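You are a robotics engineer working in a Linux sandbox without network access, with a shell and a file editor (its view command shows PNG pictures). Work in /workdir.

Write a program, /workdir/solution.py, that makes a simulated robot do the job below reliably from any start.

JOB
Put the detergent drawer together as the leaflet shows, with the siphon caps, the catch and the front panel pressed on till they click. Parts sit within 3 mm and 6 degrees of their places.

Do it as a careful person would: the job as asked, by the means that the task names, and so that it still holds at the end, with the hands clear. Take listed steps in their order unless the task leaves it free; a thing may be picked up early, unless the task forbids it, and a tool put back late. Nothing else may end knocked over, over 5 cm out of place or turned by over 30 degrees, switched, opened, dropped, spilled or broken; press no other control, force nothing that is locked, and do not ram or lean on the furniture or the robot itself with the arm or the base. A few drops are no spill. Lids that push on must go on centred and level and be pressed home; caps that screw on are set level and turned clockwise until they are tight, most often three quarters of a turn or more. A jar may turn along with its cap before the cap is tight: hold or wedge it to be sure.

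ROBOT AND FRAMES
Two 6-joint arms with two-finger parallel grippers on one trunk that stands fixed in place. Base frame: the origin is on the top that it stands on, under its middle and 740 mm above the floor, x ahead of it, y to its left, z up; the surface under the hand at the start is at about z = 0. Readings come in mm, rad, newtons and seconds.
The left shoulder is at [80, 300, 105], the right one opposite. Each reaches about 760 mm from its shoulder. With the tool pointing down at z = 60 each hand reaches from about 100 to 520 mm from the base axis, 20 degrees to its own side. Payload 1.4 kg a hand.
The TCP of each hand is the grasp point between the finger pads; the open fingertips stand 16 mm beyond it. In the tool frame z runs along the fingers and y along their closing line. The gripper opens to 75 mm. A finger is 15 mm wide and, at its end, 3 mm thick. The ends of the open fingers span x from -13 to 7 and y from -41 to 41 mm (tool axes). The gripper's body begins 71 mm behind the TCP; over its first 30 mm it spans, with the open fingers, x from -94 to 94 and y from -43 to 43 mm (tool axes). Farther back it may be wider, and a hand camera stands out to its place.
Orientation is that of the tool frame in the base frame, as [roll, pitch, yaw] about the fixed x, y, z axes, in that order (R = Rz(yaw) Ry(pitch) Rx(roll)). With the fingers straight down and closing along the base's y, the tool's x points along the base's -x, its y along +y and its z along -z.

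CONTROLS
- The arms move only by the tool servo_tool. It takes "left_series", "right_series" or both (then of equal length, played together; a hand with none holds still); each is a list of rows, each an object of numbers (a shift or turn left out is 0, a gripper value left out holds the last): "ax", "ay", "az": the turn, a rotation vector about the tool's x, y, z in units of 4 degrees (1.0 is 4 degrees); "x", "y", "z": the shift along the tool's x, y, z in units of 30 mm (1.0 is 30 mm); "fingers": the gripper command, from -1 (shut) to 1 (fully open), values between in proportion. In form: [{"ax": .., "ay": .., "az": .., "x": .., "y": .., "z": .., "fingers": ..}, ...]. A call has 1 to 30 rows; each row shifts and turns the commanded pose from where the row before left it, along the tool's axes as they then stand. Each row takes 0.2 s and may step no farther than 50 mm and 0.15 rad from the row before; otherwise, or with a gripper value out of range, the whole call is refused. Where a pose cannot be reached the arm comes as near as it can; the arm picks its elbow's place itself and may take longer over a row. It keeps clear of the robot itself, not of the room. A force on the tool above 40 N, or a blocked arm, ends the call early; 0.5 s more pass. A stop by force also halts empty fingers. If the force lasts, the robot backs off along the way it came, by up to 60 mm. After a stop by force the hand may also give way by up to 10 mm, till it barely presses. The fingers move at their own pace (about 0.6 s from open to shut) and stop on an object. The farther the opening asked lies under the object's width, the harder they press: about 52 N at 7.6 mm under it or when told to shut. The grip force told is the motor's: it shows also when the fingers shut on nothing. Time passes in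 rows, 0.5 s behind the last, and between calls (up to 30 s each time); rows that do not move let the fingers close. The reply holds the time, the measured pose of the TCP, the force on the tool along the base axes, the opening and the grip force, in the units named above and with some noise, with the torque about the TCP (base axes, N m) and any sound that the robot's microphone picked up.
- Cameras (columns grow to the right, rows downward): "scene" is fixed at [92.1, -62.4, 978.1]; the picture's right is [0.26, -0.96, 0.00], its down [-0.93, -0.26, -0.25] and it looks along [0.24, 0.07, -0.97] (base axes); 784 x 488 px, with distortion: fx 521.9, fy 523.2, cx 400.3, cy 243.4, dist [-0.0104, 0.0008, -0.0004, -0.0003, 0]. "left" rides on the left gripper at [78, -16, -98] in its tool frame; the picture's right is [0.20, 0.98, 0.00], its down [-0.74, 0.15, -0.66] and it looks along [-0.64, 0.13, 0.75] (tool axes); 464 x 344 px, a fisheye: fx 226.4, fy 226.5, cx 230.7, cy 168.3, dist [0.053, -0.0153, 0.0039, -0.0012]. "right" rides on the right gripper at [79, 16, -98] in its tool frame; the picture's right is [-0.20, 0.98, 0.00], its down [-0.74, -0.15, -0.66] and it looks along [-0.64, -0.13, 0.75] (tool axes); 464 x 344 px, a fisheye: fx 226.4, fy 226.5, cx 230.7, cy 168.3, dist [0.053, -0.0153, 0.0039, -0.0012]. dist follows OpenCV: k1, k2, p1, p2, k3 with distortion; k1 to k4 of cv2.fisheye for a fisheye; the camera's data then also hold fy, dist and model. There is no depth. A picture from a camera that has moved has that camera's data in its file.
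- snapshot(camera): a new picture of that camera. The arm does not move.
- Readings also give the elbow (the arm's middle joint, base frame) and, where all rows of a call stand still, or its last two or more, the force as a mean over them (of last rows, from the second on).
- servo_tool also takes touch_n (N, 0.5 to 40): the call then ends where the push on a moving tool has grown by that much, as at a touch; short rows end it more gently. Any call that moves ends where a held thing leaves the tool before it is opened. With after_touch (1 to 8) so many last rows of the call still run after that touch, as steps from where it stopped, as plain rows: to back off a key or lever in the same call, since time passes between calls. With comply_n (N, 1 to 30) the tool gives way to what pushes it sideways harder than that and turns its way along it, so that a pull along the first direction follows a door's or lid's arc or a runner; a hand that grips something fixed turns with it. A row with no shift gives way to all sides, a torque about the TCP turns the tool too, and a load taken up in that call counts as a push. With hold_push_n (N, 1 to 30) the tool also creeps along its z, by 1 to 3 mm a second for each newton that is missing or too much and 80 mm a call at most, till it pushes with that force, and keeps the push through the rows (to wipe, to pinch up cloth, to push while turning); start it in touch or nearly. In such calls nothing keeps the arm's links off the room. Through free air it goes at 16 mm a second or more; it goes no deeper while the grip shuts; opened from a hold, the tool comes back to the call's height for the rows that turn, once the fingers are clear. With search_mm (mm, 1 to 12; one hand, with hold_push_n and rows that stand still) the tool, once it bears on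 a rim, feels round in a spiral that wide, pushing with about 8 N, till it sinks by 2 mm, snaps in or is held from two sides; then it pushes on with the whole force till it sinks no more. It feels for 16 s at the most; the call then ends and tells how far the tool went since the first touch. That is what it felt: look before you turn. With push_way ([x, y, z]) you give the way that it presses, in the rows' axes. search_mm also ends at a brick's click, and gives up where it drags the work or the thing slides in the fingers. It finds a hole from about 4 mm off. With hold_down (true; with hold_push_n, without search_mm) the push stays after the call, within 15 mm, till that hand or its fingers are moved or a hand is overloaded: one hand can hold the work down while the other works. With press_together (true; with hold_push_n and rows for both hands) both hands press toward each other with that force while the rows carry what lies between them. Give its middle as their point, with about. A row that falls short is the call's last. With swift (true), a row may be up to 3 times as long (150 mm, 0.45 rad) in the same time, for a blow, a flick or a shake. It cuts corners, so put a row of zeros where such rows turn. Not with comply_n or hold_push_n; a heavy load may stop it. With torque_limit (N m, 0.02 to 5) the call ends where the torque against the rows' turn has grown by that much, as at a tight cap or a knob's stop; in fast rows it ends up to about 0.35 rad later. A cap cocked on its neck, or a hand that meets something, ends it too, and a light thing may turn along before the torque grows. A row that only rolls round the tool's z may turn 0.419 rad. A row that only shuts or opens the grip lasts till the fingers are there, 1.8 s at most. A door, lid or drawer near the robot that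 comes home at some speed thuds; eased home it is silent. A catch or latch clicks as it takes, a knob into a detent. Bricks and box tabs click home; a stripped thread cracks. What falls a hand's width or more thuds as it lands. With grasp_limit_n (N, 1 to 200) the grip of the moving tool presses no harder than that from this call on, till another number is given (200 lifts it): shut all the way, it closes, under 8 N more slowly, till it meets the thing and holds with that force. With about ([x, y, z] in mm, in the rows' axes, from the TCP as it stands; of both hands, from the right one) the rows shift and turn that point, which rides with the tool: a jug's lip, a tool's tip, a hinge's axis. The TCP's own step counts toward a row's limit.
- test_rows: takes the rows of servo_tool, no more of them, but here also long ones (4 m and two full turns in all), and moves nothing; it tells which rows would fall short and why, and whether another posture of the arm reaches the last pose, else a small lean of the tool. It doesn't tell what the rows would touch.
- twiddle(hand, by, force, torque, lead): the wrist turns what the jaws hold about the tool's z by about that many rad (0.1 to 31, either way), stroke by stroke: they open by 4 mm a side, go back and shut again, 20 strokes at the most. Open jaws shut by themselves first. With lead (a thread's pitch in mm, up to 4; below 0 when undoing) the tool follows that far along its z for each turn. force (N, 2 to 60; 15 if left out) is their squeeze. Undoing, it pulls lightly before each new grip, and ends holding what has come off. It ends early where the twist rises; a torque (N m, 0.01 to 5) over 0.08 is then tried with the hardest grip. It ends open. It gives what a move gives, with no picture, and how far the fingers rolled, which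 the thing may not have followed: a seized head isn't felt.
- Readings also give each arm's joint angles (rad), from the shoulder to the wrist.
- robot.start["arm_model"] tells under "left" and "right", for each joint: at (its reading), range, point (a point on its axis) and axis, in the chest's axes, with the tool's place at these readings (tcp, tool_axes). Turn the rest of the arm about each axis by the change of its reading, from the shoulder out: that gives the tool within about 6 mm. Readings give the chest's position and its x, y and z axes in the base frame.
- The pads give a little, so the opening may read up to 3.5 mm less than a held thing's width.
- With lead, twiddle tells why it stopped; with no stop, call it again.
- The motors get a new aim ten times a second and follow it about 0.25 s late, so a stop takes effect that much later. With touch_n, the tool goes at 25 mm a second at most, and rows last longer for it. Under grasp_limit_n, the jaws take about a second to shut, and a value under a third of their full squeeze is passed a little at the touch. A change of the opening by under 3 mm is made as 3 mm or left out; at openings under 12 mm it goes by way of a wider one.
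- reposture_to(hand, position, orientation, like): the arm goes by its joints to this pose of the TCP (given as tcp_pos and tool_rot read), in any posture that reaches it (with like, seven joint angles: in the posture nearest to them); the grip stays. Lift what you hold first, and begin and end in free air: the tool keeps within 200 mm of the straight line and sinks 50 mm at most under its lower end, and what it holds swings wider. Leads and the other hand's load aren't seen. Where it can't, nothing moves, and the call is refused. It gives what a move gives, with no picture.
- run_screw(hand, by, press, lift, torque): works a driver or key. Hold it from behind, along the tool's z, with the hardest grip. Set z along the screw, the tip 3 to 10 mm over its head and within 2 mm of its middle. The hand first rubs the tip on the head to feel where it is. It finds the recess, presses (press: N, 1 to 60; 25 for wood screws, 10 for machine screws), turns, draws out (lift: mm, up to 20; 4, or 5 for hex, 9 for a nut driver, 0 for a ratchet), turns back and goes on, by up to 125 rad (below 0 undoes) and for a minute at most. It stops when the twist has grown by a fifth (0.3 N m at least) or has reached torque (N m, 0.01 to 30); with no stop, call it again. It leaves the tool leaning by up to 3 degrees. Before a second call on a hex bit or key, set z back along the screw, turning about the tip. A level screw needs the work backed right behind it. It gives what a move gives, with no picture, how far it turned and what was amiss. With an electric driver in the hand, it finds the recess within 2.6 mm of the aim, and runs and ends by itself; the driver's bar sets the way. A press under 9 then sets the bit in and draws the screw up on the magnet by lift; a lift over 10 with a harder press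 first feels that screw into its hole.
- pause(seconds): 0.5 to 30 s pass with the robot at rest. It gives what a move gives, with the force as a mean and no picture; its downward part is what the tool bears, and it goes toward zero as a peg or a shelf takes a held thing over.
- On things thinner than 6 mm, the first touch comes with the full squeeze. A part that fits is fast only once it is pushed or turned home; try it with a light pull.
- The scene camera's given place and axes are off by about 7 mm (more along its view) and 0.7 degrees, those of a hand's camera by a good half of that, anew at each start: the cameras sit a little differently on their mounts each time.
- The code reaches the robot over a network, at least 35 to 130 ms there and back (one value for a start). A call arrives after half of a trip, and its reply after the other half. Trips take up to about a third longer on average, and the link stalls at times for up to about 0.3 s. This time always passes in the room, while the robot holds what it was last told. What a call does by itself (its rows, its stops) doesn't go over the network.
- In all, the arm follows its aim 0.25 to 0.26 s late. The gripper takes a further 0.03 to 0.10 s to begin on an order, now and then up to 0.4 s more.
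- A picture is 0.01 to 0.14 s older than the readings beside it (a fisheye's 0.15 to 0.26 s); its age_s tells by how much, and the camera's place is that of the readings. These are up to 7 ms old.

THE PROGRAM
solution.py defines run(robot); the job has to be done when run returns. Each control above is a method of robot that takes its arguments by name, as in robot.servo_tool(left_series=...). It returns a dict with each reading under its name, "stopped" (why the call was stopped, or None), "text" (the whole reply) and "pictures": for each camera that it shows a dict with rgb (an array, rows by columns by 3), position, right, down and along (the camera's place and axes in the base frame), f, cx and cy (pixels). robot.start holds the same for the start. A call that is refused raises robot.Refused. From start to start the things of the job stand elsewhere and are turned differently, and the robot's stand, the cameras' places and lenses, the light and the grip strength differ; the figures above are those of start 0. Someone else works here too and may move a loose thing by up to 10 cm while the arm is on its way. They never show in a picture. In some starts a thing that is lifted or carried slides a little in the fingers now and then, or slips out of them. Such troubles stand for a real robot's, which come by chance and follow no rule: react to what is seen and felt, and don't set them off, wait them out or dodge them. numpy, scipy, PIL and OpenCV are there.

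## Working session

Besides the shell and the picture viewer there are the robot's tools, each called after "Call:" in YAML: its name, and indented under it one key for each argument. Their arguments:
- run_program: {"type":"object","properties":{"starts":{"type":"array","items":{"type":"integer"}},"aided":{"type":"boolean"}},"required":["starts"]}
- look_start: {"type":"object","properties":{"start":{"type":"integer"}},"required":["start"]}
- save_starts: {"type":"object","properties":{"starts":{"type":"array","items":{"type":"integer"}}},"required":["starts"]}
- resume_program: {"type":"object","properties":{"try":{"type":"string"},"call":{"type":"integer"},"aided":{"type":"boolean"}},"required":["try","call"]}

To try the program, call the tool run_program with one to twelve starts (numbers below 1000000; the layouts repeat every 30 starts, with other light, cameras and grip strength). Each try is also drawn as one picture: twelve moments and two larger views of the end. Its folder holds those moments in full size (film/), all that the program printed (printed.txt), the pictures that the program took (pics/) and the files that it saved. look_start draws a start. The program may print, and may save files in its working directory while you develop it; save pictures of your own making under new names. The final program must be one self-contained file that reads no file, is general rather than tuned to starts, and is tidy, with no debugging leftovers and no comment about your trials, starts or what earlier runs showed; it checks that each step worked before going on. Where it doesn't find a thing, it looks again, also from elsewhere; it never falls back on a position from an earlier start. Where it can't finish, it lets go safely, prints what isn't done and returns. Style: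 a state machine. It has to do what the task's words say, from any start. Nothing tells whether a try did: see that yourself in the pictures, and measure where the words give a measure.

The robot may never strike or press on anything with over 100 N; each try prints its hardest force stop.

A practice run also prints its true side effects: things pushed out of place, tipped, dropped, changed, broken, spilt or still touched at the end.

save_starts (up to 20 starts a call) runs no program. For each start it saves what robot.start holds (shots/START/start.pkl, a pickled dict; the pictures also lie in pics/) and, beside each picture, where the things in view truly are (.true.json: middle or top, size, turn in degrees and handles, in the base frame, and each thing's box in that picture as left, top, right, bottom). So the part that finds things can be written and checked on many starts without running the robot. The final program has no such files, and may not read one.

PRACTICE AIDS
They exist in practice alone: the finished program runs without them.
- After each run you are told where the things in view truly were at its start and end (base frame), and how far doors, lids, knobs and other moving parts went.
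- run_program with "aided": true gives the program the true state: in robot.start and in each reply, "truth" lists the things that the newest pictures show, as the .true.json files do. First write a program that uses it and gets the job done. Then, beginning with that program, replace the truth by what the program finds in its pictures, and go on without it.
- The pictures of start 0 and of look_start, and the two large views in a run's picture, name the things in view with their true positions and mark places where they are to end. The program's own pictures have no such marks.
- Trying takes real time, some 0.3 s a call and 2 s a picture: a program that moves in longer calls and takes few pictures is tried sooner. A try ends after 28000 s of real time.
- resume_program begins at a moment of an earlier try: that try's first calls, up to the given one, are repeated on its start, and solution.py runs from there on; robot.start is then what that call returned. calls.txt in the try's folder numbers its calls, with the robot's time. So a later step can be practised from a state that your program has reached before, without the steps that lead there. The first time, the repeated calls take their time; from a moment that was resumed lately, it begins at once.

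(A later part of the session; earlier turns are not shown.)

```bash
cd /workdir; cat src/c_parts.py src/e_motion.py
```

```text
# ---------------------------------------------------------------- the parts

# Hue in degrees and strength of each colour; white things have none.
PINK, YELLOW, GREEN, BLUE, ORANGE, BROWN = (-16, 0.27), (48.5, 0.68), (137, 0.33), (-146, 0.6), (26.5, 0.82), (33.5, 0.38)
RIM = 46.0
FLOOR = 4.0
RIB_PITCH = 6.0
UPRIGHT = np.eye(3)
HALF_TURN = (0, 180)
ANY_TURN = tuple(range(0, 360, 15))


def drawer_shape():
    walls = [(-72, 72, -120, -116.6), (-65, 65, -116.6, -100.5), (-65, -62.5, -100.5, 120), (62.5, 65, -100.5, 120),
             (-62.5, 62.5, 117.5, 120), (3.5, 10.5, -100.5, 117.5), (10.5, 62.5, -22.5, -4.3), (10.5, 62.5, 57.7, 65.9),
             (-62.5, 3.5, -52.5, -49.4), (-62.5, -55.5, -100.5, -52.5), (-3.5, 3.5, -100.5, -52.5)]
    socket = [(23.1, 25.6, 73.8, 110.5), (47.3, 49.9, 73.8, 110.5), (25.6, 47.3, 73.8, 76.4), (25.6, 47.3, 108, 110.5)]
    guides = [(x, x + 5, y, y + 2.55) for x in (-62.5, -1.5) for y in (-0.3, 7.9, 59.9, 68.2)]
    return Shape([box(*w, 0, RIM) for w in walls + socket + guides] + [box(-62.5, 62.5, -100.5, 117.5, 0, FLOOR)])


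def panel_shape():
    hooks = [box(s * x0, s * x1, y0, 9.4, 0, 45.6) for s in (-1, 1) for x0, x1, y0 in ((72.8, 77.7, 0), (66.4, 72.8, 5.2))]
    return Shape([box(-85, 85, -19.6, 0, 0, 72, 2), box(-59.6, 59.6, 0, 4.8, 46.3, 51.4)] + hooks)


def cup_shape(half, stem):
    x, y = 22.25, half - 2.75
    walls = [(-25, -x, -half, half), (x, 25, -half, half), (-x, x, -half, -y), (-x, x, y, half)]
    solids = [box(*w, 0, 55.8) for w in walls] + [box(-x, x, -y, y, 0, 2.5)]
    return Shape(solids + ([drum(2.5, 4.05, 44.4, 4.05), drum(44.4, 4.05, 46, 2.6)] if stem else []))


def leaflet_shape():
    return Shape([Solid([(x, y, z) for x in (-210, 210) for y, z in ((0, 0), (141, 265), (142, 264), (1, 0))])], 8)


class Kind:
    """A sort of thing. Its frame has its origin under its middle as it stands upright.

    rests: how it may lie on the table; turns: turns about its z that leave it the same;
    pinches: places to grip it, as closing axis, width, points for the pads' middles, and a handicap;
    enough: how much of it a picture has to show.
    """

    def __init__(self, shape, colour, rests=(UPRIGHT,), turns=(0,), pinches=(), enough=0.8):
        self.shape, self.colour, self.pinches, self.enough = shape, colour, pinches, enough
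        self.lumps = [thinned(along_edges([s], 30), 4) for s in (shape.solids if colour == BLUE else [shape.hull])]
        self.turns = [pose(about(EZ, a)) for a in turns]
        self.rests = [pose(R, np.r_[-(R @ shape.middle)[:2], -(shape.corners @ R[2]).min()]) for R in rests]
        self.surface = thinned(along_edges([shape.hull], 12), 8)


def cup_kind(half, colour, stem):
    heights = [59, 57, 55, 48, 36]
    pinches = [(0, 50, grid([0], [0, 12 - half, half - 12], heights), 0)]
    pinches += [(1, 2 * half, grid([0, -13, 13], [0], heights), 0)] * (half <= 30)
    pinches += [(0, 3, grid([-23.6, 23.6], [0], [56, 50]), 1.5), (1, 3, grid([0], [1.4 - half, half - 1.4], [56, 50]), 1)] * stem
    return Kind(cup_shape(half, stem), colour, (UPRIGHT, about(EX, 90), about(EY, 90), about(EX, 180)), HALF_TURN, pinches)


DRAWER = Kind(drawer_shape(), None)
LEAFLET = Kind(leaflet_shape(), None, enough=0.3)
STAND = Kind(Shape([box(-40, 40, 2.5, 25, 0, 21), box(-40, 40, -25, -2.5, 0, 21), box(-40, 40, -2.5, 2.5, 0, 6)]), BROWN, turns=HALF_TURN, enough=0.55)
PANEL = Kind(panel_shape(), None, (UPRIGHT, about(EX, 90)), (0,),
             [(1, 19.6, grid([0, -20, 20, -40, 40], [-9.8], [62, 64, 66]), 0),
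              (0, 11.3, grid([-72, 72], [9.5, 10.5, 11.5, 12.5, 13.5], [28, 38]), 0)])
CATCH = Kind(Shape([box(-10, 10, -15, 15, 0, 27.2)], 1.5), ORANGE, (UPRIGHT, about(EY, 90), about(EX, 90), about(EX, 180)),
             HALF_TURN, [(0, 20, grid([0], [0, -5, 5], [31, 29, 27, 22, 14, 5]), 0),
                         (1, 30, grid([0, -4, 4, -8, 8], [0], [31, 29, 27, 24, 20, 14, 5]), 0)])
GATE = Kind(Shape([box(-32, 32, -1.8, 1.8, 0, 49.6), box(-17.7, 17.7, -5.6, 5.6, 47.5, 61.8)], 2), BLUE,
            (about(EX, 85.3),), HALF_TURN, [(1, 12, grid([0], [0], [58, 60, 62]), 0), (0, 36, grid([0], [0, -4, -8, 4, 8], [58, 61]), 0)])
BASKET = cup_kind(23, GREEN, False)
BLEACH = cup_kind(30, YELLOW, True)
SOFTENER = cup_kind(38, PINK, True)
CAP = Kind(Shape([drum(0, 11.3, 13.5, 8.9), drum(13.5, 8.9, 49, 8.9), drum(49, 14.7, 51.9, 14.7), drum(51.9, 7.7, 67, 7.7)], 2),
           BLUE, (UPRIGHT, about(EX, 85.8)), ANY_TURN, [(0, 16, grid([0], [0, -3, 3], [62, 64, 66]), 0), (0, 18, grid([0], [0, -3, 3], [26, 36]), 0)])

# Where the gate stands in its stand.
SLOT = pose(None, (0, 0, 6))


# ---------------------------------------------------------------- moving an arm

SAG = np.array([-1.5, -2.5, 10, -2.5, -1.5, -1.5]) / 1000  # rad by which the joints rest off their aim
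PLAY = np.array([7.5, 25.5, 19.5, 12.5, 12.5, 12.5]) / 1000  # rad that friction keeps them short of it
RUN_UP = np.array([14, 16, 16, 14, 10, 12]) / 1000  # rad that take up the gears' slack
STIFFNESS = np.array([80, 80, 80, 10, 10, 10]) * 1000.0  # N mm per rad


class Halted(Exception):
    """An arm's move ended early, or has no way."""

    def __init__(self, arm, reason):
        super().__init__("%s arm: %s" % (arm.hand, reason))
        self.arm = arm


def row_between(a, b):
    step = offset(inv(a) @ b) / np.r_[[30] * 3, [4 * DEG] * 3]
    return dict(zip(("x", "y", "z", "ax", "ay", "az"), step.tolist()))


def grip_row(width):
    return {"fingers": float(np.clip(width / 37.6 - 1, -1, 1))}


class Drive:
    """Moves an arm along joint paths, leading each joint by the play that its friction gives it."""

    def __init__(self, robot, hand):
        self.robot, self.hand = robot, hand
        self.clicked = False
        self.take(robot.start)
        self.aim, self.aim_known = self.q.copy(), True
        self.lead, self.way, self.gain = -SAG, np.zeros(6), 1

    def take(self, reply):
        self.reply = reply
        R = Rotation.from_euler("xyz", reply[self.hand + "_tool_rot"]).as_matrix()
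        self.q = inverse(self.hand, pose(R, reply[self.hand + "_tcp_pos"]))
        self.width = reply[self.hand + "_gripper_width"]
        self.clicked |= bool(re.search("^heard:.*(snap|click)", reply["text"], re.MULTILINE))

    def send(self, rows):
        for i in range(0, len(rows), 30):
            self.take(self.robot.servo_tool(**{self.hand + "_series": rows[i:i + 30]}))
            if self.reply["stopped"] or re.search("out of reach|would meet", self.reply["text"]):
                self.aim, self.aim_known, self.way = self.q - SAG, False, np.zeros(6)
                raise Halted(self, self.reply["stopped"] or "it fell short")

    def play(self, aims, width=None):
        """Takes the aim through these joint angles, each in a row of its own or in several."""
        rows = []
        for aim in np.clip(aims, LOWEST + 0.01, HIGHEST - 0.01):
            count, excess = 0, 2
            while excess > 1:
                count = max(count + 1, int(count * excess))
                poses = forward(self.hand, np.linspace(self.aim, aim, count + 1))
                steps = np.array([offset(inv(a) @ b) for a, b in zip(poses, poses[1:])])
                excess = max(np.linalg.norm(steps[:, :3], axis=1).max() / 45, np.linalg.norm(steps[:, 3:], axis=1).max() / 0.145)
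            rows += [row_between(a, b) for a, b in zip(poses, poses[1:])]
            self.aim = aim
        if width is not None:
            rows[0].update(grip_row(width))
        self.send(rows + [{}])

    def reset_aim(self):
        """In free air, makes the aim a known one again."""
        T = forward(self.hand, self.q - SAG)
        self.take(self.robot.reposture_to(hand=self.hand, position=T[:3, 3].tolist(), like=self.reply[self.hand + "_joint angles"],
                                          orientation=Rotation.from_matrix(T[:3, :3]).as_euler("xyz").tolist()))
        self.aim, self.aim_known, self.lead = inverse(self.hand, T), True, -SAG

    def follow(self, path, width=None):
        """Goes briskly through joint angles, taking up most of the play where a joint turns back."""
        aims, before = [], self.q
        for q in path:
            if np.abs(q - before).max() < 1e-9 and aims:
                continue
            way = np.where(np.abs(q - before) > 0.001, np.sign(q - before), self.way)
            if not aims and np.abs(q - before).max() < 0.05:
                aims.append(before + self.lead + way * PLAY * 0.8)
            self.lead = (self.lead + SAG) * np.exp(-np.linalg.norm(q - before) / 0.6) - SAG
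            aims.append(q + self.lead + way * PLAY * 0.8)
            self.way, before = way, q
        self.gain = 0.8
        self.play(aims, width)

    def approach(self, q, run_up):
        """Eases up to these angles over a run-up for each joint, and learns by how much the aim has to lead."""
        way = np.sign(run_up)
        self.play([q - run_up + self.lead - way * PLAY] * 2
                  + [q - share * run_up + self.lead + way * PLAY for share in (1, 0.6, 0.3, 0.1, 0)])
        self.lead = np.clip(self.lead + self.gain * (q - self.q), -SAG - 0.025, -SAG + 0.025)
        self.way, self.gain = way, max(self.gain / (1 + self.gain), 0.35)

    def glide(self, path):
        """Goes on slowly through joint angles, each joint one way, turning back only those that have far to go."""
        way = np.where(np.abs(path[-1] - self.q) > 0.005, np.sign(path[-1] - self.q), self.way)
        turning = [self.q + self.lead + way * PLAY * 0.8] * bool((way != self.way).any())
        self.way = way
        self.play(turning + list(path + self.lead + way * PLAY))

    def relax(self):
        """Stops pushing on anything."""
        self.way = np.zeros(6)
        self.play([(self.aim + self.q - SAG) / 2, self.q - SAG])

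    def bending(self, point, force):
        """How far the aim has to lie ahead for this force, in the tool's axes, at this point of the tool."""
        return jacobian(self.hand, self.q).T @ np.r_[force, np.cross(point, force)] / STIFFNESS

    def fingers(self, width):
        self.send([grip_row(width), {}])
```

```bash
cd /workdir; cat src/d_vision.py
```

```text
# ---------------------------------------------------------------- pictures

DARK = "dark"
BLOOM = 0.26  # pixels by which a lit face seems to overhang its edge


def blur(image, sigma):
    return cv2.GaussianBlur(image, (0, 0), sigma)


def sample(image, uv, how=cv2.INTER_LINEAR):
    """Values of an image at pixel places; zero outside."""
    flat = uv.astype(np.float32).reshape(uv.shape[0], -1, 2)
    if flat.size == 0:
        return np.zeros(uv.shape[:-1] + image.shape[2:])
    return cv2.remap(image, flat, None, how).reshape(uv.shape[:-1] + image.shape[2:])


class View:
    """A picture with its lens, split into brightness and colour."""

    def __init__(self, picture):
        self.rgb = picture["rgb"]
        self.focal = np.array([picture["f"], picture["fy"]])
        self.centre = np.array([picture["cx"], picture["cy"]])
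        self.dist = picture["dist"]
        self.fisheye = picture["model"] == "fisheye"
        left, _, right = np.linalg.svd(np.array([picture["right"], picture["down"], picture["along"]]).T)
        self.told = pose(left @ right, picture["position"])
        image = blur(self.rgb.astype(np.float32), 0.6)
        self.light = image.mean(-1)
        shares = image / np.maximum(self.light, 1)[..., None]
        plain = (self.light > 60) & (self.light < 220) & (np.ptp(shares, axis=-1) < 0.4)
        self.level = np.median(self.light[plain])
        red, green, blue = (image / np.median(shares[plain], axis=0)).transpose(2, 0, 1)
        self.chroma = blur(np.dstack([red - (green + blue) / 2, (green - blue) * 0.866]), 0.5)
        self.strength = np.linalg.norm(self.chroma, axis=-1) / (self.light + 12)
        self.hue = np.arctan2(self.chroma[..., 1], self.chroma[..., 0]) / DEG
        self.usable = np.zeros(self.light.shape, np.uint8)
        self.usable[3:-3, 3:-3] = 1
        if self.fisheye:
            rows, columns = np.indices(self.light.shape)
            self.usable[np.hypot(columns - self.centre[0], rows - self.centre[1]) > 261] = 0
        self.slopes = {}

    def lens(self, slant):
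        """Distance from the picture's middle, in focal lengths, of rays at these angles."""
        d = self.dist
        if self.fisheye:
            t = np.minimum(slant * slant, 2.2)
            return slant * (1 + t * (d[0] + t * (d[1] + t * (d[2] + t * d[3]))))
        radius = np.tan(np.minimum(slant, 1.2))
        t = np.minimum(radius * radius, 2)
        return radius * (1 + t * (d[0] + t * d[1]))

    def project(self, points):
        across = np.hypot(points[..., 0], points[..., 1]) + 1e-9
        scale = self.lens(np.arctan2(across, points[..., 2])) / across
        return points[..., :2] * scale[..., None] * self.focal + self.centre

    def rays(self, uv):
        flat = (uv - self.centre) / self.focal
        radius = np.linalg.norm(flat, axis=-1, keepdims=True) + 1e-9
        slants = np.linspace(0, 1.2, 400)
        slant = np.interp(radius, self.lens(slants), slants)
        return np.concatenate([flat / radius * np.sin(slant), np.cos(slant)], axis=-1)

    def shows(self, uv):
        return sample(self.usable, uv[:, None], cv2.INTER_NEAREST)[:, 0] > 0

    def share(self, colour):
        """For each pixel, from 0 to 1, how surely it has this colour."""
        if colour is None:
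            cream = blur((self.chroma.sum(-1) * 0.7 / (self.light + 12)).astype(np.float32), 1) / 0.08
            white = cream + np.log((self.light + 10) / self.level)
            plain = cv2.erode((self.strength < 0.24).astype(np.uint8), np.ones((3, 3), np.uint8))
            white -= np.percentile(white[self.usable > 0], 35)
            return (np.clip(white * 4 - 0.6, 0, 1) * plain).astype(np.float32)
        hue, strength = colour
        off = np.abs((self.hue - hue + 180) % 360 - 180)
        width = 11 if 15 < hue < 60 else 24
        return (np.clip(self.strength / strength * 3.5 - 1.2, 0, 1) * np.clip((width - off) / 4, 0, 1)).astype(np.float32)

    def signals(self, colour):
        """Two images to find edges in: brightness, and what sets this colour off from the rest."""
        if colour in (None, DARK):
            return np.dstack([self.light, -self.light])
        way = np.array([np.cos(colour[0] * DEG), np.sin(colour[0] * DEG)], np.float32)
        return np.dstack([self.light, self.chroma @ way / colour[1] * 0.6]).astype(np.float32)

    def slope(self, colour, sigma):
        """Gradients of both signals after blurring, against the brightness around."""
        if (colour, sigma) not in self.slopes:
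            image = blur(self.signals(colour), sigma)
            gradient = np.stack([cv2.Sobel(image, -1, 1, 0), cv2.Sobel(image, -1, 0, 1)], -1) * sigma / 8
            self.slopes[colour, sigma] = (gradient / (image[..., :1, None] + 20)).reshape(*self.light.shape, 4)
        return self.slopes[colour, sigma]


class Outline:
    """The edges of a shape that a camera sees, each with the side that should be the brighter one."""

    def __init__(self, view, shape, colour, T, up, screens=()):
        self.view, self.colour = view, colour
        eye = inv(T)[:3, 3]
        ray = unit(eye - shape.point)
        facing_first, facing_second = (shape.first * ray).sum(1) > 0, (shape.second * ray).sum(1) > 0
        crease = facing_first & facing_second
        i = np.flatnonzero((facing_first != facing_second) | (crease & shape.sharp))
        i = i[~shape.hides(eye, shape.point[i] + 0.3 * unit(shape.first[i] + shape.second[i]) + 0.3 * ray[i])]
        self.whole = len(i)
        i = i[view.shows(view.project(apply(T, shape.point[i])))]
        for screen, place, margin in screens:
            local = inv(place)
            i = i[~screen.hides(local[:3, 3], apply(local @ T, shape.point[i]), margin)]
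        point, first, second, crease = shape.point[i], shape.first[i], shape.second[i], crease[i]
        grazing = unit(np.cross(shape.along[i], ray[i]))
        outward = np.where(crease[:, None], unit(first + second), grazing * np.sign((grazing * (first + second)).sum(1))[:, None])
        point = point + shape.rounding[i, None] * (outward - first - second)
        soft = crease & (shape.rounding[i] > 1)
        uv = view.project(apply(T, point))
        along = view.project(apply(T, point + shape.along[i])) - uv
        lit_first = np.where(crease, first @ up > second @ up, facing_first[i])[:, None]
        lit, other = np.where(lit_first, first, second), np.where(lit_first, second, first)
        inward = unit(lit * (lit * other).sum(1)[:, None] - other)
        normal = unit(along)[:, ::-1] * [-1, 1]
        normal *= np.sign(((view.project(apply(T, point + 0.5 * inward)) - uv) * normal).sum(1))[:, None]
        beside = apply(inv(T), view.rays(uv - 1.5 * normal) * 3000)
        rim = ~crease & ~shape.hides(eye, beside)
        top = (lit @ up > 0.7) & ~(crease & (other @ up > 0.7))
        length = np.linalg.norm(along, axis=1)
        keep = length > 0.25 * np.linalg.norm(shape.along[i], axis=1) * view.focal[0] / np.linalg.norm(eye - point, axis=1)
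        keep &= rim | (colour != DARK)
        self.channel = (rim & (colour is not None)).astype(int)[keep]
        self.signed = (top | (rim & (colour is not None)))[keep]
        self.point, self.uv, self.normal, self.rim = point[keep], uv[keep], normal[keep], rim[keep]
        self.weight = np.minimum(length[keep] / 3, 1) * np.where(self.signed, 1, 0.4) * np.where(soft[keep], 0.25, 1)
        self.length = length[keep][self.signed].sum()

    def steps(self, reach):
        """Places and clearness of the steps in the picture across each edge."""
        across = np.arange(-reach - 1, reach + 1.01, 0.5)
        along = self.normal[:, ::-1] * [-1, 1]
        places = (self.uv[:, None, None] + across[:, None, None] * self.normal[:, None, None]
                  + np.array([-1.2, 0, 1.2])[:, None] * along[:, None, None])
        profile = sample(self.view.signals(self.colour), places).mean(2)
        profile = profile[np.arange(len(profile)), :, self.channel] * 120 / self.view.level
        rise = profile[:, 2:] - profile[:, :-2]
        rise = np.where(self.signed[:, None], rise, np.abs(rise))
        before, here, after = rise[:, :-2], rise[:, 1:-1], rise[:, 2:]
        peak = (here >= before) & (here > after) & (here > 2)
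        place = across[2:-2] + 0.25 * (before - after) / np.minimum(before - 2 * here + after, -1e-6)
        return np.where(peak, place, 99) + BLOOM * (self.signed & (self.channel == 0))[:, None], np.minimum(here / 10, 1) * peak

    def slopes(self, T):
        """Pixel places of the edges, and how they move across themselves as the shape is nudged."""
        points = apply(T, self.point)
        uv = self.view.project(points)
        shift = np.stack([((self.view.project(points + 0.1 * T[:3, k]) - uv) * self.normal).sum(1) * 10
                          for k in range(3)], 1)
        return uv, np.c_[shift, np.cross(self.point, shift)]


def search(outline, T, cov, pixels):
    """Random search for the pose whose edges lie best on the picture's, within the covariance."""
    rng = np.random.default_rng(0)
    i = np.flatnonzero(outline.signed)
    i = i[::max(1, len(i) // 150)]
    point = outline.point[i]
    way = np.zeros((len(i), 2, 2))
    way[np.arange(len(i)), outline.channel[i]] = outline.normal[i]
    root = np.linalg.cholesky(cov + 1e-12 * np.eye(6))
    tries = rng.normal(size=(int(np.clip(pixels ** 2 * 12, 200, 3000)), 6)) * 1.2
    tries[0], scale = 0, 1.0
    while True:
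        sigma = 3.0 if scale * pixels > 6 else 2.0 if scale * pixels > 2.5 else 1.2
        moves = tries @ root.T
        moved = point @ Rotation.from_rotvec(moves[:, 3:]).as_matrix().transpose(0, 2, 1) + moves[:, None, :3]
        slope = sample(outline.view.slope(outline.colour, sigma), outline.view.project(apply(T, moved)))
        score = np.tanh((slope * way.reshape(-1, 4)).sum(-1) / 0.06).mean(1) - 0.002 * (tries ** 2).sum(1)
        best = tries[np.argsort(-score)[:24]]
        scale *= 0.6
        if scale * pixels < 0.6:
            return T @ nudge(root @ best[0])
        jolts = rng.normal(size=(240, 6)) * scale * rng.uniform(0.2, 1, (240, 1))
        tries = np.vstack([best, best[rng.integers(len(best), size=240)] + jolts])


class Sighting:
    """A shape's pose in a camera's frame, fitted to the picture from a guess with a covariance."""

    def __init__(self, view, shape, colour, guess, cov, up, screens=()):
        self.pose, self.score, self.length, self.seen = guess, 0.0, 0.0, 0.0
        outline = Outline(view, shape, colour, guess, up, screens)
        if outline.length < 15:
            return
        slopes = outline.slopes(guess)[1]
        pixels = np.sqrt(((slopes @ cov) * slopes).sum(1).mean())
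        T = search(outline, guess, cov, pixels) if pixels > 1.2 else guess
        prior = np.linalg.inv(cov + spread(0.01, 0.01))
        for reach in (3.5, 2.5, 2.0):
            outline = Outline(view, shape, colour, T, up, screens)
            if outline.length < 15:
                return
            places, clear = outline.steps(reach)
            rows = np.arange(len(places))
            for sigma in reach * np.array([0.6, 0.4, 0.3, 0.3]):
                uv, slopes = outline.slopes(T)
                gaps = places - ((uv - outline.uv) * outline.normal).sum(1)[:, None]
                likeness = clear * np.exp(-0.5 * (gaps / sigma) ** 2)
                pick = likeness.argmax(1)
                gap, match = gaps[rows, pick], likeness[rows, pick]
                weighted = slopes.T * match * outline.weight / sigma ** 2
                self.information = weighted @ slopes
                move = np.linalg.solve(self.information + prior, weighted @ gap - prior @ offset(inv(guess) @ T))
                self.pull = weighted @ gap - self.information @ move
                T = T @ nudge(move)
        self.pose, self.outline, self.gap, self.match, self.slopes = T, outline, gap, match, slopes
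        self.length, self.seen = outline.length, len(outline.point) / outline.whole
        self.score = np.average(match[outline.signed], weights=outline.weight[outline.signed])


def silhouette(view, kind, T):
    """The pixels that a thing covers, as a mask and the place of the mask's corner."""
    outlines = [view.project(apply(T, points)) for points in kind.lumps]
    corner = np.floor(np.vstack(outlines).min(0)).astype(int) - 8
    size = np.ceil(np.vstack(outlines).max(0)).astype(int) + 8 - corner
    mask = np.zeros(size[::-1], np.uint8)
    for outline in outlines:
        cv2.fillConvexPoly(mask, cv2.convexHull(((outline - corner) * 16).astype(np.int32)), 1, shift=4)
    return mask, corner


def window(image, corner, shape):
    """Part of an image; zero outside."""
    shift = np.float32([[1, 0, -corner[0]], [0, 1, -corner[1]]])
    return cv2.warpAffine(image, shift, (int(shape[1]), int(shape[0])), flags=cv2.INTER_NEAREST)


def contrast(view, kind, T, share, free, reach):
    """How much better a thing's silhouette has its colour than the ring round it, at the best shift in pixels."""
    mask, corner = silhouette(view, kind, T)
    ring = cv2.dilate(mask, np.ones((9, 9), np.uint8)) - cv2.dilate(mask, np.ones((3, 3), np.uint8))
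    shape = np.add(mask.shape, 2 * reach)
    share, free = window(share, corner - reach, shape), window(free, corner - reach, shape)
    means = []
    for part in (mask.astype(np.float32), ring.astype(np.float32)):
        count = cv2.matchTemplate(free, part, cv2.TM_CCORR)
        means.append((cv2.matchTemplate(share * free, part, cv2.TM_CCORR) / (count + 5), count / (part.sum() + 1)))
    (inside, shown), (outside, _) = means
    score = (inside - outside) * np.minimum(shown / kind.enough, 1)
    best = np.unravel_index(score.argmax(), score.shape)
    return score[best], np.array(best[::-1]) - reach


def ribbing(view, T):
    """How clearly the catch's ribs show if it has this pose, as lines on its top or as teeth on its outline.

    Above 1 is clear; zero if they can't be told from there.
    """
    ray = unit(inv(T)[:3, 3] - [0, 0, 27])
    if abs(ray[0]) > 0.85:
        lines, channel, clear = grid([9 * np.sign(ray[0])], np.linspace(25.5, 30, 10)), 1, 0.015
    elif ray[2] > 0.4:
        lines, channel, clear = grid(np.linspace(-7, 7, 20), [27.6]), 0, 0.01
    else:
        return 0
    y = np.linspace(-12, 12, 49)
    values = sample(view.signals(ORANGE), view.project(apply(T, [[(x, along, z) for along in y] for x, z in lines])))
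    taper = np.cos(y / 13 * np.pi / 2)
    trends = np.linalg.qr(taper[:, None] * np.vander(y, 4))[0]
    beat = taper * np.exp(2j * np.pi * y / RIB_PITCH)
    beat = taper * (beat - trends @ (trends.T @ beat)) * 2 / (taper @ taper)
    return abs(values[..., channel].mean(0) @ beat) / (values[..., 0].mean() + 1) / clear
```

```bash
cd /workdir; cat src/f_belief.py
```

```text
# ---------------------------------------------------------------- what is where

STATES = 126
DRIFT = 0.005  # rad by which a joint's reading is off, beyond its steady error
LINKS = [Shape([drum(0, 36, length, 36)], 50) for length in (UPPER_ARM, 252, WRIST)]


class Belief:
    """One Kalman filter over the arms' reading errors and the poses of the cameras and the things."""

    def __init__(self):
        self.cov = np.zeros((STATES, STATES))
        self.members, self.used = [], 0

    def join(self, member, count):
        self.members.append(member)
        self.used += count
        return slice(self.used - count, self.used)

    def transform(self, rows, slopes):
        """Replaces some states by sums of all."""
        self.cov[rows] = slopes @ self.cov
        self.cov[:, rows] = self.cov @ slopes.T

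    def update(self, slopes, information, pull):
        """Takes in a measurement of slopes @ state, given as its information and information times residual."""
        gain = self.cov @ slopes.T @ np.linalg.inv(np.eye(len(slopes)) + information @ slopes @ self.cov @ slopes.T)
        step = gain @ pull
        self.cov -= gain @ information @ slopes @ self.cov
        self.cov = (self.cov + self.cov.T) / 2
        for member in self.members:
            member.correct(step[member.rows])


class Frame:
    """An uncertain pose within another frame."""

    def __init__(self, belief, parent, place, cov):
        self.belief, self.rows = belief, belief.join(self, 6)
        self.put(parent, place, cov)

    def put(self, parent, place, cov):
        self.parent, self.pose = parent, place
        self.belief.cov[self.rows] = self.belief.cov[:, self.rows] = 0
        self.loosen(cov)

    def move_to(self, parent):
        """Hands the frame over to another parent, where it is."""
        self.pose, slopes = self.within(parent) if parent else (self.world(), self.motion())
        self.parent = parent
        self.belief.transform(self.rows, slopes)

    def loosen(self, cov):
        self.belief.cov[self.rows, self.rows] += cov

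    def correct(self, step):
        self.pose = self.pose @ nudge(step)

    def world(self):
        return self.parent.world() @ self.pose if self.parent else self.pose

    def motion(self):
        """How the frame moves, in its own axes, with the filter's states."""
        slopes = adjoint(inv(self.pose)) @ self.parent.motion() if self.parent else np.zeros((6, STATES))
        slopes[:, self.rows] += np.eye(6)
        return slopes

    def within(self, other):
        """The pose in another frame, and how that moves with the states."""
        T = inv(other.world()) @ self.world()
        return T, self.motion() - adjoint(inv(T)) @ other.motion()


class Arm(Drive):
    """An arm whose true joint angles are its readings plus a steady and a drifting error."""

    def __init__(self, robot, hand, belief):
        self.belief, self.rows = belief, belief.join(self, 12)
        self.errors, self.q, self.shunned = np.zeros(12), None, []
        belief.cov[self.rows, self.rows] = np.diag(np.r_[[0.03] * 6, [DRIFT] * 6] ** 2)
        self.tool = Frame(belief, self, np.eye(4), spread(1.5, 0.4))
        self.camera = Frame(belief, self.tool, drawn_mount(hand), spread(4, 0.4))
        super().__init__(robot, hand)

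    def take(self, reply):
        before = self.q
        super().take(reply)
        if before is not None:
            kept = np.exp(-np.linalg.norm(self.q - before) / 1.5 - 0.03)
            rows = slice(self.rows.start + 6, self.rows.stop)
            self.errors[6:] *= kept
            self.belief.cov[rows] *= kept
            self.belief.cov[:, rows] *= kept
            self.belief.cov[rows, rows] += np.eye(6) * DRIFT ** 2 * (1 - kept ** 2)

    def correct(self, step):
        self.errors += step

    def error(self):
        return self.errors[:6] + self.errors[6:]

    def world(self):
        return forward(self.hand, self.q + self.error())

    def motion(self):
        slopes = np.zeros((6, STATES))
        slopes[:, self.rows] = np.tile(jacobian(self.hand, self.q + self.error()), 2)
        return slopes

    def joints_for(self, T):
        """The readings at which the tool truly has these poses."""
        return inverse(self.hand, T @ inv(self.tool.pose)) - self.error()

    def tool_at(self, q):
        return forward(self.hand, q + self.error()) @ self.tool.pose

    def run_up(self, T):
        """Joint steps over which the tool comes down to this pose, each long enough to take up the gears' slack."""
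        q = self.joints_for(T)
        for height in (8, 12, 16, 20):
            down = (self.joints_for(shifted(T, -4 * EZ)) - q) * height / 4
            steps = np.where(down < 0, -1, 1) * np.maximum(np.abs(down), RUN_UP)
            if self.tool_at(q - steps)[2, 3] > T[2, 3] + 6:
                break
        return steps

    def screens(self, margin):
        """The arm's shapes, with their poses and margins, as they hide things from a camera."""
        places = chain(self.hand, self.q + self.error())[1]
        links = [pose(Rotation.align_vectors([unit(b - a)], [EZ])[0].as_matrix(), a) for a, b in zip(places, places[1:])]
        return [(gripper(round(self.width)), self.tool.world(), margin)] + [(s, T, 4) for s, T in zip(LINKS, links)]


class Thing(Frame):
    """A part, or something else on the table. Its parent is what it stands in or is held by."""

    def __init__(self, belief, name, kind):
        super().__init__(belief, None, np.eye(4), 0)
        self.name, self.kind = name, kind
        self.known = self.fitted = self.handled = self.oriented = False
        self.score = self.look = 0

    def middle(self):
        return apply(self.world(), self.kind.shape.middle)

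    def lay(self, place, mm, degrees):
        """Takes it to rest on the table at this pose."""
        self.put(None, place, on_table(place, self.kind, mm, degrees))
        self.known, self.oriented = True, self.kind is not CATCH

    def turn_over(self, S):
        """Describes it anew after a turn that leaves it the same."""
        slopes = np.zeros((6, STATES))
        slopes[:, self.rows] = adjoint(inv(S))
        self.pose = self.pose @ S
        self.belief.transform(self.rows, slopes)

    def rides_on(self, other):
        return self.parent is other or isinstance(self.parent, Thing) and self.parent.rides_on(other)

    def held(self):
        return self.parent is not None and not isinstance(self.parent, Thing)

    def unsettle(self, mm, degrees):
        """Allows that it has slid: in the fingers, in its seat or on the table."""
        if self.held():
            A = adjoint(inv(self.pose) @ pose(None, PAD))
            self.loosen(A @ spread(mm * np.array([1, 0.1, 1]), degrees * np.array([0.3, 1, 0.3])) @ A.T)
        else:
            self.loosen(spread(mm, degrees) if self.parent else on_table(self.world(), self.kind, mm, degrees, 0))

    def pinch(self, arm, grasp):
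        """Takes it into the fingers, which centre it and turn it to their faces."""
        self.move_to(arm.tool)
        point, normal = apply(grasp, PAD), self.pose[:3, :3] @ grasp[:3, 1]
        squared = pose(Rotation.align_vectors([EY], [normal])[0].as_matrix() @ self.pose[:3, :3])
        self.pose = shifted(squared, apply(self.pose, point) * [1, 0, 1] - apply(squared, point))
        A = adjoint(inv(self.pose) @ pose(None, PAD))
        slopes = np.zeros((6, STATES))
        slopes[:, self.rows] = A @ np.diag([1, 0, 1, 0, 1, 0]) @ np.linalg.inv(A)
        self.belief.transform(self.rows, slopes)
        self.loosen(A @ spread([0.7, 0.4, 0.7], [1, 1.5, 1]) @ A.T)
        self.handled, self.fitted, arm.clicked = True, False, False


def on_table(T, kind, mm, degrees, uneven=1):
    """Covariance of a pose that may slide and turn on the table."""
    A = adjoint(inv(T) @ pose(None, apply(T, kind.shape.middle)))
    return A @ spread([mm, mm, 0.2 * uneven], [0.1 * uneven, 0.1 * uneven, degrees]) @ A.T


def apart(kind, a, b):
    """How far the corners of a thing lie apart at two poses, at its best turn."""
    return min(np.linalg.norm(apply(a @ S, kind.surface) - apply(b, kind.surface), axis=1).max() for S in kind.turns)


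def nearest_rest(kind, T, rests):
    """Of some ways to rest on the table, the one nearest to a pose."""
    return max(rests, key=lambda rest: max(rest[2, :3] @ (T @ S)[2, :3] for S in kind.turns))


def nearest_turn(kind, T, wanted):
    """The turn that leaves a thing the same and brings its pose nearest to the wanted one."""
    return max(kind.turns, key=lambda S: np.trace((T @ S)[:3, :3].T @ wanted[:3, :3]))


def levelled(kind, T, rest):
    """The pose on the table nearest to this one in which a thing rests like that."""
    rest = max((rest @ S for S in kind.turns), key=lambda turned: turned[2, :3] @ T[2, :3])
    M = T[:3, :3] @ rest[:3, :3].T
    flat = pose(turn(np.arctan2(M[1, 0] - M[0, 1], M[0, 0] + M[1, 1]) * EZ)) @ rest
    return shifted(flat, (apply(T, kind.shape.middle) - apply(flat, kind.shape.middle)) * [1, 1, 0])


def passing(kind):
    """The share of its edges that a thing has to match."""
    return 0.45 if kind in (DRAWER, STAND) else 0.5


class World:
    """The things on the table, found and followed in the cameras' pictures."""

    def __init__(self, robot):
        self.robot, self.belief = robot, Belief()
        self.arms = [Arm(robot, hand, self.belief) for hand in HANDS]
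        self.overhead = Frame(self.belief, None, View(robot.start["pictures"]["scene"]).told, spread(8, 0.7))
        kinds = {"drawer": DRAWER, "leaflet": LEAFLET, "panel": PANEL, "softener cup": SOFTENER, "bleach cup": BLEACH,
                 "basket": BASKET, "catch": CATCH, "stand": STAND, "gate": GATE, "first cap": CAP, "second cap": CAP}
        self.things = {name: Thing(self.belief, name, kind) for name, kind in kinds.items()}
        self.drawer, self.stand, self.gate = (self.things[name] for name in ("drawer", "stand", "gate"))
        self.gate.put(self.stand, SLOT, spread([3, 1, 0.3], [3, 0.3, 1]))
        self.gate.oriented = True
        self.looks = 0
        for arm in self.arms:
            self.view = View(robot.start["pictures"][arm.hand])
            self.see_fingers(arm)

    def known(self, but=None):
        return [t for t in self.things.values() if t.known and t is not but]

    def other(self, arm):
        return self.arms[arm is self.arms[0]]

    def load(self, arm):
        """Points on what an arm holds, in the tool's frame."""
        return next((apply(t.pose, t.kind.surface) for t in self.things.values() if t.parent is arm.tool), None)

    def look(self, arm=None, only=None):
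        """Takes a picture and brings the belief up to date, on all things or only on the drawer and these."""
        name = arm.hand if arm else "scene"
        self.view = View(self.robot.snapshot(camera=name)["pictures"][name])
        self.camera = arm.camera if arm else self.overhead
        self.looks += 1
        things = [t for t in self.things.values() if t is not self.drawer and (only is None or t in only)]
        eye = self.camera.world()[:3, 3]
        order = sorted(things, key=lambda t: np.linalg.norm(t.middle() - eye) / t.kind.shape.radius * (1 + 9 * (t.kind is LEAFLET)))
        if not (self.drawer.known and self.follow(self.drawer)):
            self.seek(self.drawer)
        missed = [t for t in order if t.known and not self.follow(t)]
        for thing in things:
            lost = not thing.known or thing in missed and not self.follow(thing)
            if lost and not thing.fitted and not thing.held() and self.steady():
                self.seek(thing)

    def seen(self, thing):
        return thing.known and thing.look == self.looks

    def steady(self):
        """Whether the camera's pose beside the drawer is known well."""
        slopes = self.camera.within(self.drawer)[1][3:]
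        return self.drawer.known and np.trace(slopes @ self.belief.cov @ slopes.T) < (2.5 * DEG) ** 2

    def screens(self, thing, place):
        """All that may hide a thing at this pose: shapes, their poses and margins."""
        shapes = [s for arm in self.arms for s in arm.screens(0.3 if thing.parent is arm.tool else 1.5)]
        for other in self.things.values():
            if other.rides_on(thing):
                shapes.append((other.kind.shape, place @ inv(thing.world()) @ other.world(), 0.3))
            elif other.known and other is not thing:
                shapes.append((other.kind.shape, other.world(), 0.3 if thing.rides_on(other) else 0.8))
        return shapes

    def sight(self, thing, T, cov):
        camera = self.camera.world()
        up = (camera @ T)[2, :3] if thing.kind is not LEAFLET else unit([0, -0.88, 0.47])
        screens = [(shape, inv(camera) @ place, margin) for shape, place, margin in self.screens(thing, camera @ T)]
        return Sighting(self.view, thing.kind.shape, thing.kind.colour, T, cov, up, screens)

    def fuse(self, sighting, frame, camera, shape):
        """Takes a sighting into the filter, allowing for errors that all its edges share."""
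        T, slopes = frame.within(camera)
        mm = 0.001 * np.linalg.norm(apply(T, shape.middle)) * (1 + shape.rounding.max())
        A = adjoint(pose(None, shape.middle))
        damping = np.linalg.inv(np.eye(6) + sighting.information @ A @ spread(mm, mm / shape.levers / DEG) @ A.T)
        information = damping @ sighting.information
        pull = damping @ (sighting.pull + sighting.information @ offset(inv(T) @ sighting.pose))
        if shape is CAP.shape:
            information[5] = information[:, 5] = pull[5] = 0
        expected = information + information @ slopes @ self.belief.cov @ slopes.T @ information
        self.surprise = pull @ np.linalg.solve(expected + 1e-6 * np.diag(np.diag(expected)) + 1e-9 * np.eye(6), pull)
        if isinstance(frame, Thing) and self.surprise > 30:
            frame.unsettle(3, 100 / shape.radius)
        self.belief.update(slopes, information, pull)

    def see_fingers(self, arm):
        T, slopes = arm.tool.within(arm.camera)
        shape = finger_ends(75)
        sighting = Sighting(self.view, shape, DARK, T, slopes @ self.belief.cov @ slopes.T + spread(0.3, 0.01), -EZ)
        if sighting.score > 0.4:
            self.fuse(sighting, arm.tool, arm.camera, shape)

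    def follow(self, thing):
        """Fits a thing near where it is thought to be; false if the picture should show it there but doesn't."""
        T, slopes = thing.within(self.camera)
        shape = thing.kind.shape
        distance = np.linalg.norm(apply(T, shape.middle))
        if self.seen(thing) or shape.radius / distance * self.view.focal[0] < 7:
            return True
        cov = slopes @ self.belief.cov @ slopes.T
        if thing is not self.drawer and not thing.held() and not self.steady():
            return True
        sighting = self.sight(thing, T, cov * 1.5 + spread(0.2, 0.2))
        if sighting.length < 40 or sighting.seen < 0.2:
            return True
        if sighting.score < 0.6 and (thing.parent or thing.handled):
            sighting = max(sighting, self.sight(thing, T, cov + spread(3, 5)), key=lambda s: s.score)
        thing.score = sighting.score
        if sighting.score > passing(thing.kind):
            self.fuse(sighting, thing, self.camera, shape)
            thing.look = self.looks
        return self.seen(thing) or sighting.seen < 0.4

    def uncovered(self, thing):
        """The pixels in which a thing may be sought: not the robot's, the leaflet's, or those of its like."""
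        view, camera = self.view, self.camera.world()
        uv = np.stack(np.meshgrid(*[np.arange(1.5, n, 4) for n in view.light.shape[::-1]]), -1)
        rays = view.rays(uv).reshape(-1, 3) @ camera[:3, :3].T
        ends = camera[:3, 3] + rays * (camera[2, 3] / np.maximum(-rays[:, 2], 0.05))[:, None]
        free = np.ones(len(ends), bool)
        covers = [s for arm in self.arms for s in arm.screens(3)]
        covers += [(t.kind.shape.hull, t.world(), 8 if t.kind is LEAFLET else 3) for t in self.known(thing)
                   if (t.kind.colour == thing.kind.colour or t.kind is LEAFLET) and not t.rides_on(thing)]
        for shape, T, margin in covers:
            free &= ~shape.hides(apply(inv(T), camera[:3, 3]), apply(inv(T), ends), margin)
        free = cv2.resize(free.reshape(uv.shape[:2]).astype(np.float32), view.light.shape[::-1]) > 0.5
        if thing.kind.colour in (BROWN, None):
            free &= cv2.dilate(view.share(BLUE), np.ones((3, 3), np.uint8)) < 0.5
        return (free * view.usable).astype(np.float32)

    def ground(self, uv, height):
        """Where the rays through pixels meet a level."""
        camera = self.camera.world()
        rays = self.view.rays(uv) @ camera[:3, :3].T
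        return camera[:3, 3] + rays * ((camera[2, 3] - height) / np.maximum(-rays[..., 2], 0.05))[..., None]

    def seeds(self, kind, share):
        """Places on the table where the picture has much of a colour."""
        if kind is LEAFLET:
            return np.array(grid(range(430, 680, 60), range(-420, 321, 60), [0]), float)
        rows, columns = np.nonzero(cv2.erode((share > 0.5).astype(np.uint8), np.ones((3, 3), np.uint8)))
        places = self.ground(np.c_[columns, rows], kind.shape.middle[2]) * [1, 1, 0]
        front, side = (560, 560) if kind is DRAWER else (680, 760)
        places = places[(places[:, 0] > -20) & (places[:, 0] < front) & (np.abs(places[:, 1]) < side)]
        seeds = []
        while len(places) > 8 and len(seeds) < 12:
            near = np.linalg.norm(places[::len(places) // 100 + 1, None, :2] - places[:, :2], axis=2) < kind.shape.radius * 0.8
            seeds.append(places[near[near.sum(1).argmax()]].mean(0))
            places = places[np.linalg.norm(places - seeds[-1], axis=1) > kind.shape.radius * 0.8]
        return np.array(seeds)

    def guesses(self, thing, share, free):
        """Poses on the table at which a thing's silhouette suits the picture, the best first, each with its rest."""
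        kind, view, back = thing.kind, self.view, inv(self.camera.world())
        found = []
        rests = kind.rests if thing.handled else kind.rests[:2 if kind in (PANEL, CATCH, CAP) else 1]
        for seed, rest in itertools.product(self.seeds(kind, share * free), rests):
            upright = abs(rest[2, 2]) > 0.9
            period = 15 if kind is CAP and upright else 180 if upright and len(kind.turns) > 1 else 360
            for yaw in (-97, -90, -83) if kind is LEAFLET else range(0, period, 15):
                T = pose(about(EZ, yaw), seed) @ rest
                middle = apply(T, kind.shape.middle)
                local = apply(back, middle)
                size = kind.shape.radius / np.linalg.norm(local) * view.focal[0]
                if 7 < size < 260 and local[2] > 0.3 * np.linalg.norm(local):
                    score, shift = contrast(view, kind, back @ T, share, free, int(min(size * 0.6, 14 if kind is LEAFLET else 40)))
                    if score > 0.3:
                        found.append((score, shifted(T, self.ground(view.project(local) + shift, middle[2]) - middle), rest))
        best = []
        for score, T, rest in sorted(found, key=lambda f: -f[0])[:60]:
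            same = (other_rest is rest and apart(kind, T, other) < 0.6 * kind.shape.radius for _, other, other_rest in best)
            if len(best) < 8 and (not best or score > 0.7 * best[0][0]) and not any(same):
                best.append((score, T, rest))
        return best

    def seek(self, thing):
        """Looks for a thing anywhere in the picture."""
        kind, camera = thing.kind, self.camera
        if thing.parent is self.stand and not thing.handled:
            thing.known = self.stand.known
            return thing.known and self.follow(thing)
        if kind is CAP and not (self.gate.known or self.gate.handled):
            return
        share, free = self.view.share(kind.colour), self.uncovered(thing)
        results = []
        for score, T, rest in self.guesses(thing, share, free):
            guess = inv(camera.world()) @ T
            slopes = adjoint(inv(guess)) @ camera.motion()
            loose = on_table(T, kind, 20, 4) if kind is LEAFLET else on_table(T, kind, 2 + 0.05 * kind.shape.radius, 6)
            sighting = self.sight(thing, guess, loose + slopes @ self.belief.cov @ slopes.T * (0.05 if self.steady() else 0.5))
            score = contrast(self.view, kind, sighting.pose, share, free, 0)[0]
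            if sighting.score > passing(kind) and sighting.seen > 0.5 and score > (0.3 if kind in (DRAWER, LEAFLET) else 0.55):
                results.append((sighting.score + score, rest, sighting))
                if kind is DRAWER and sighting.score > 0.7:
                    break
        if results:
            _, rest, sighting = max(results, key=lambda r: r[0])
            before = thing.world()
            thing.lay(levelled(kind, camera.world() @ sighting.pose, rest), 60, 20)
            self.fuse(sighting, thing, camera, kind.shape)
            thing.turn_over(nearest_turn(kind, thing.world(), before))
            thing.score, thing.look = sighting.score, self.looks
        elif thing.known and kind not in (DRAWER, LEAFLET):
            thing.known = contrast(self.view, kind, thing.within(camera)[0], share, free, 3)[0] > 0.25
```

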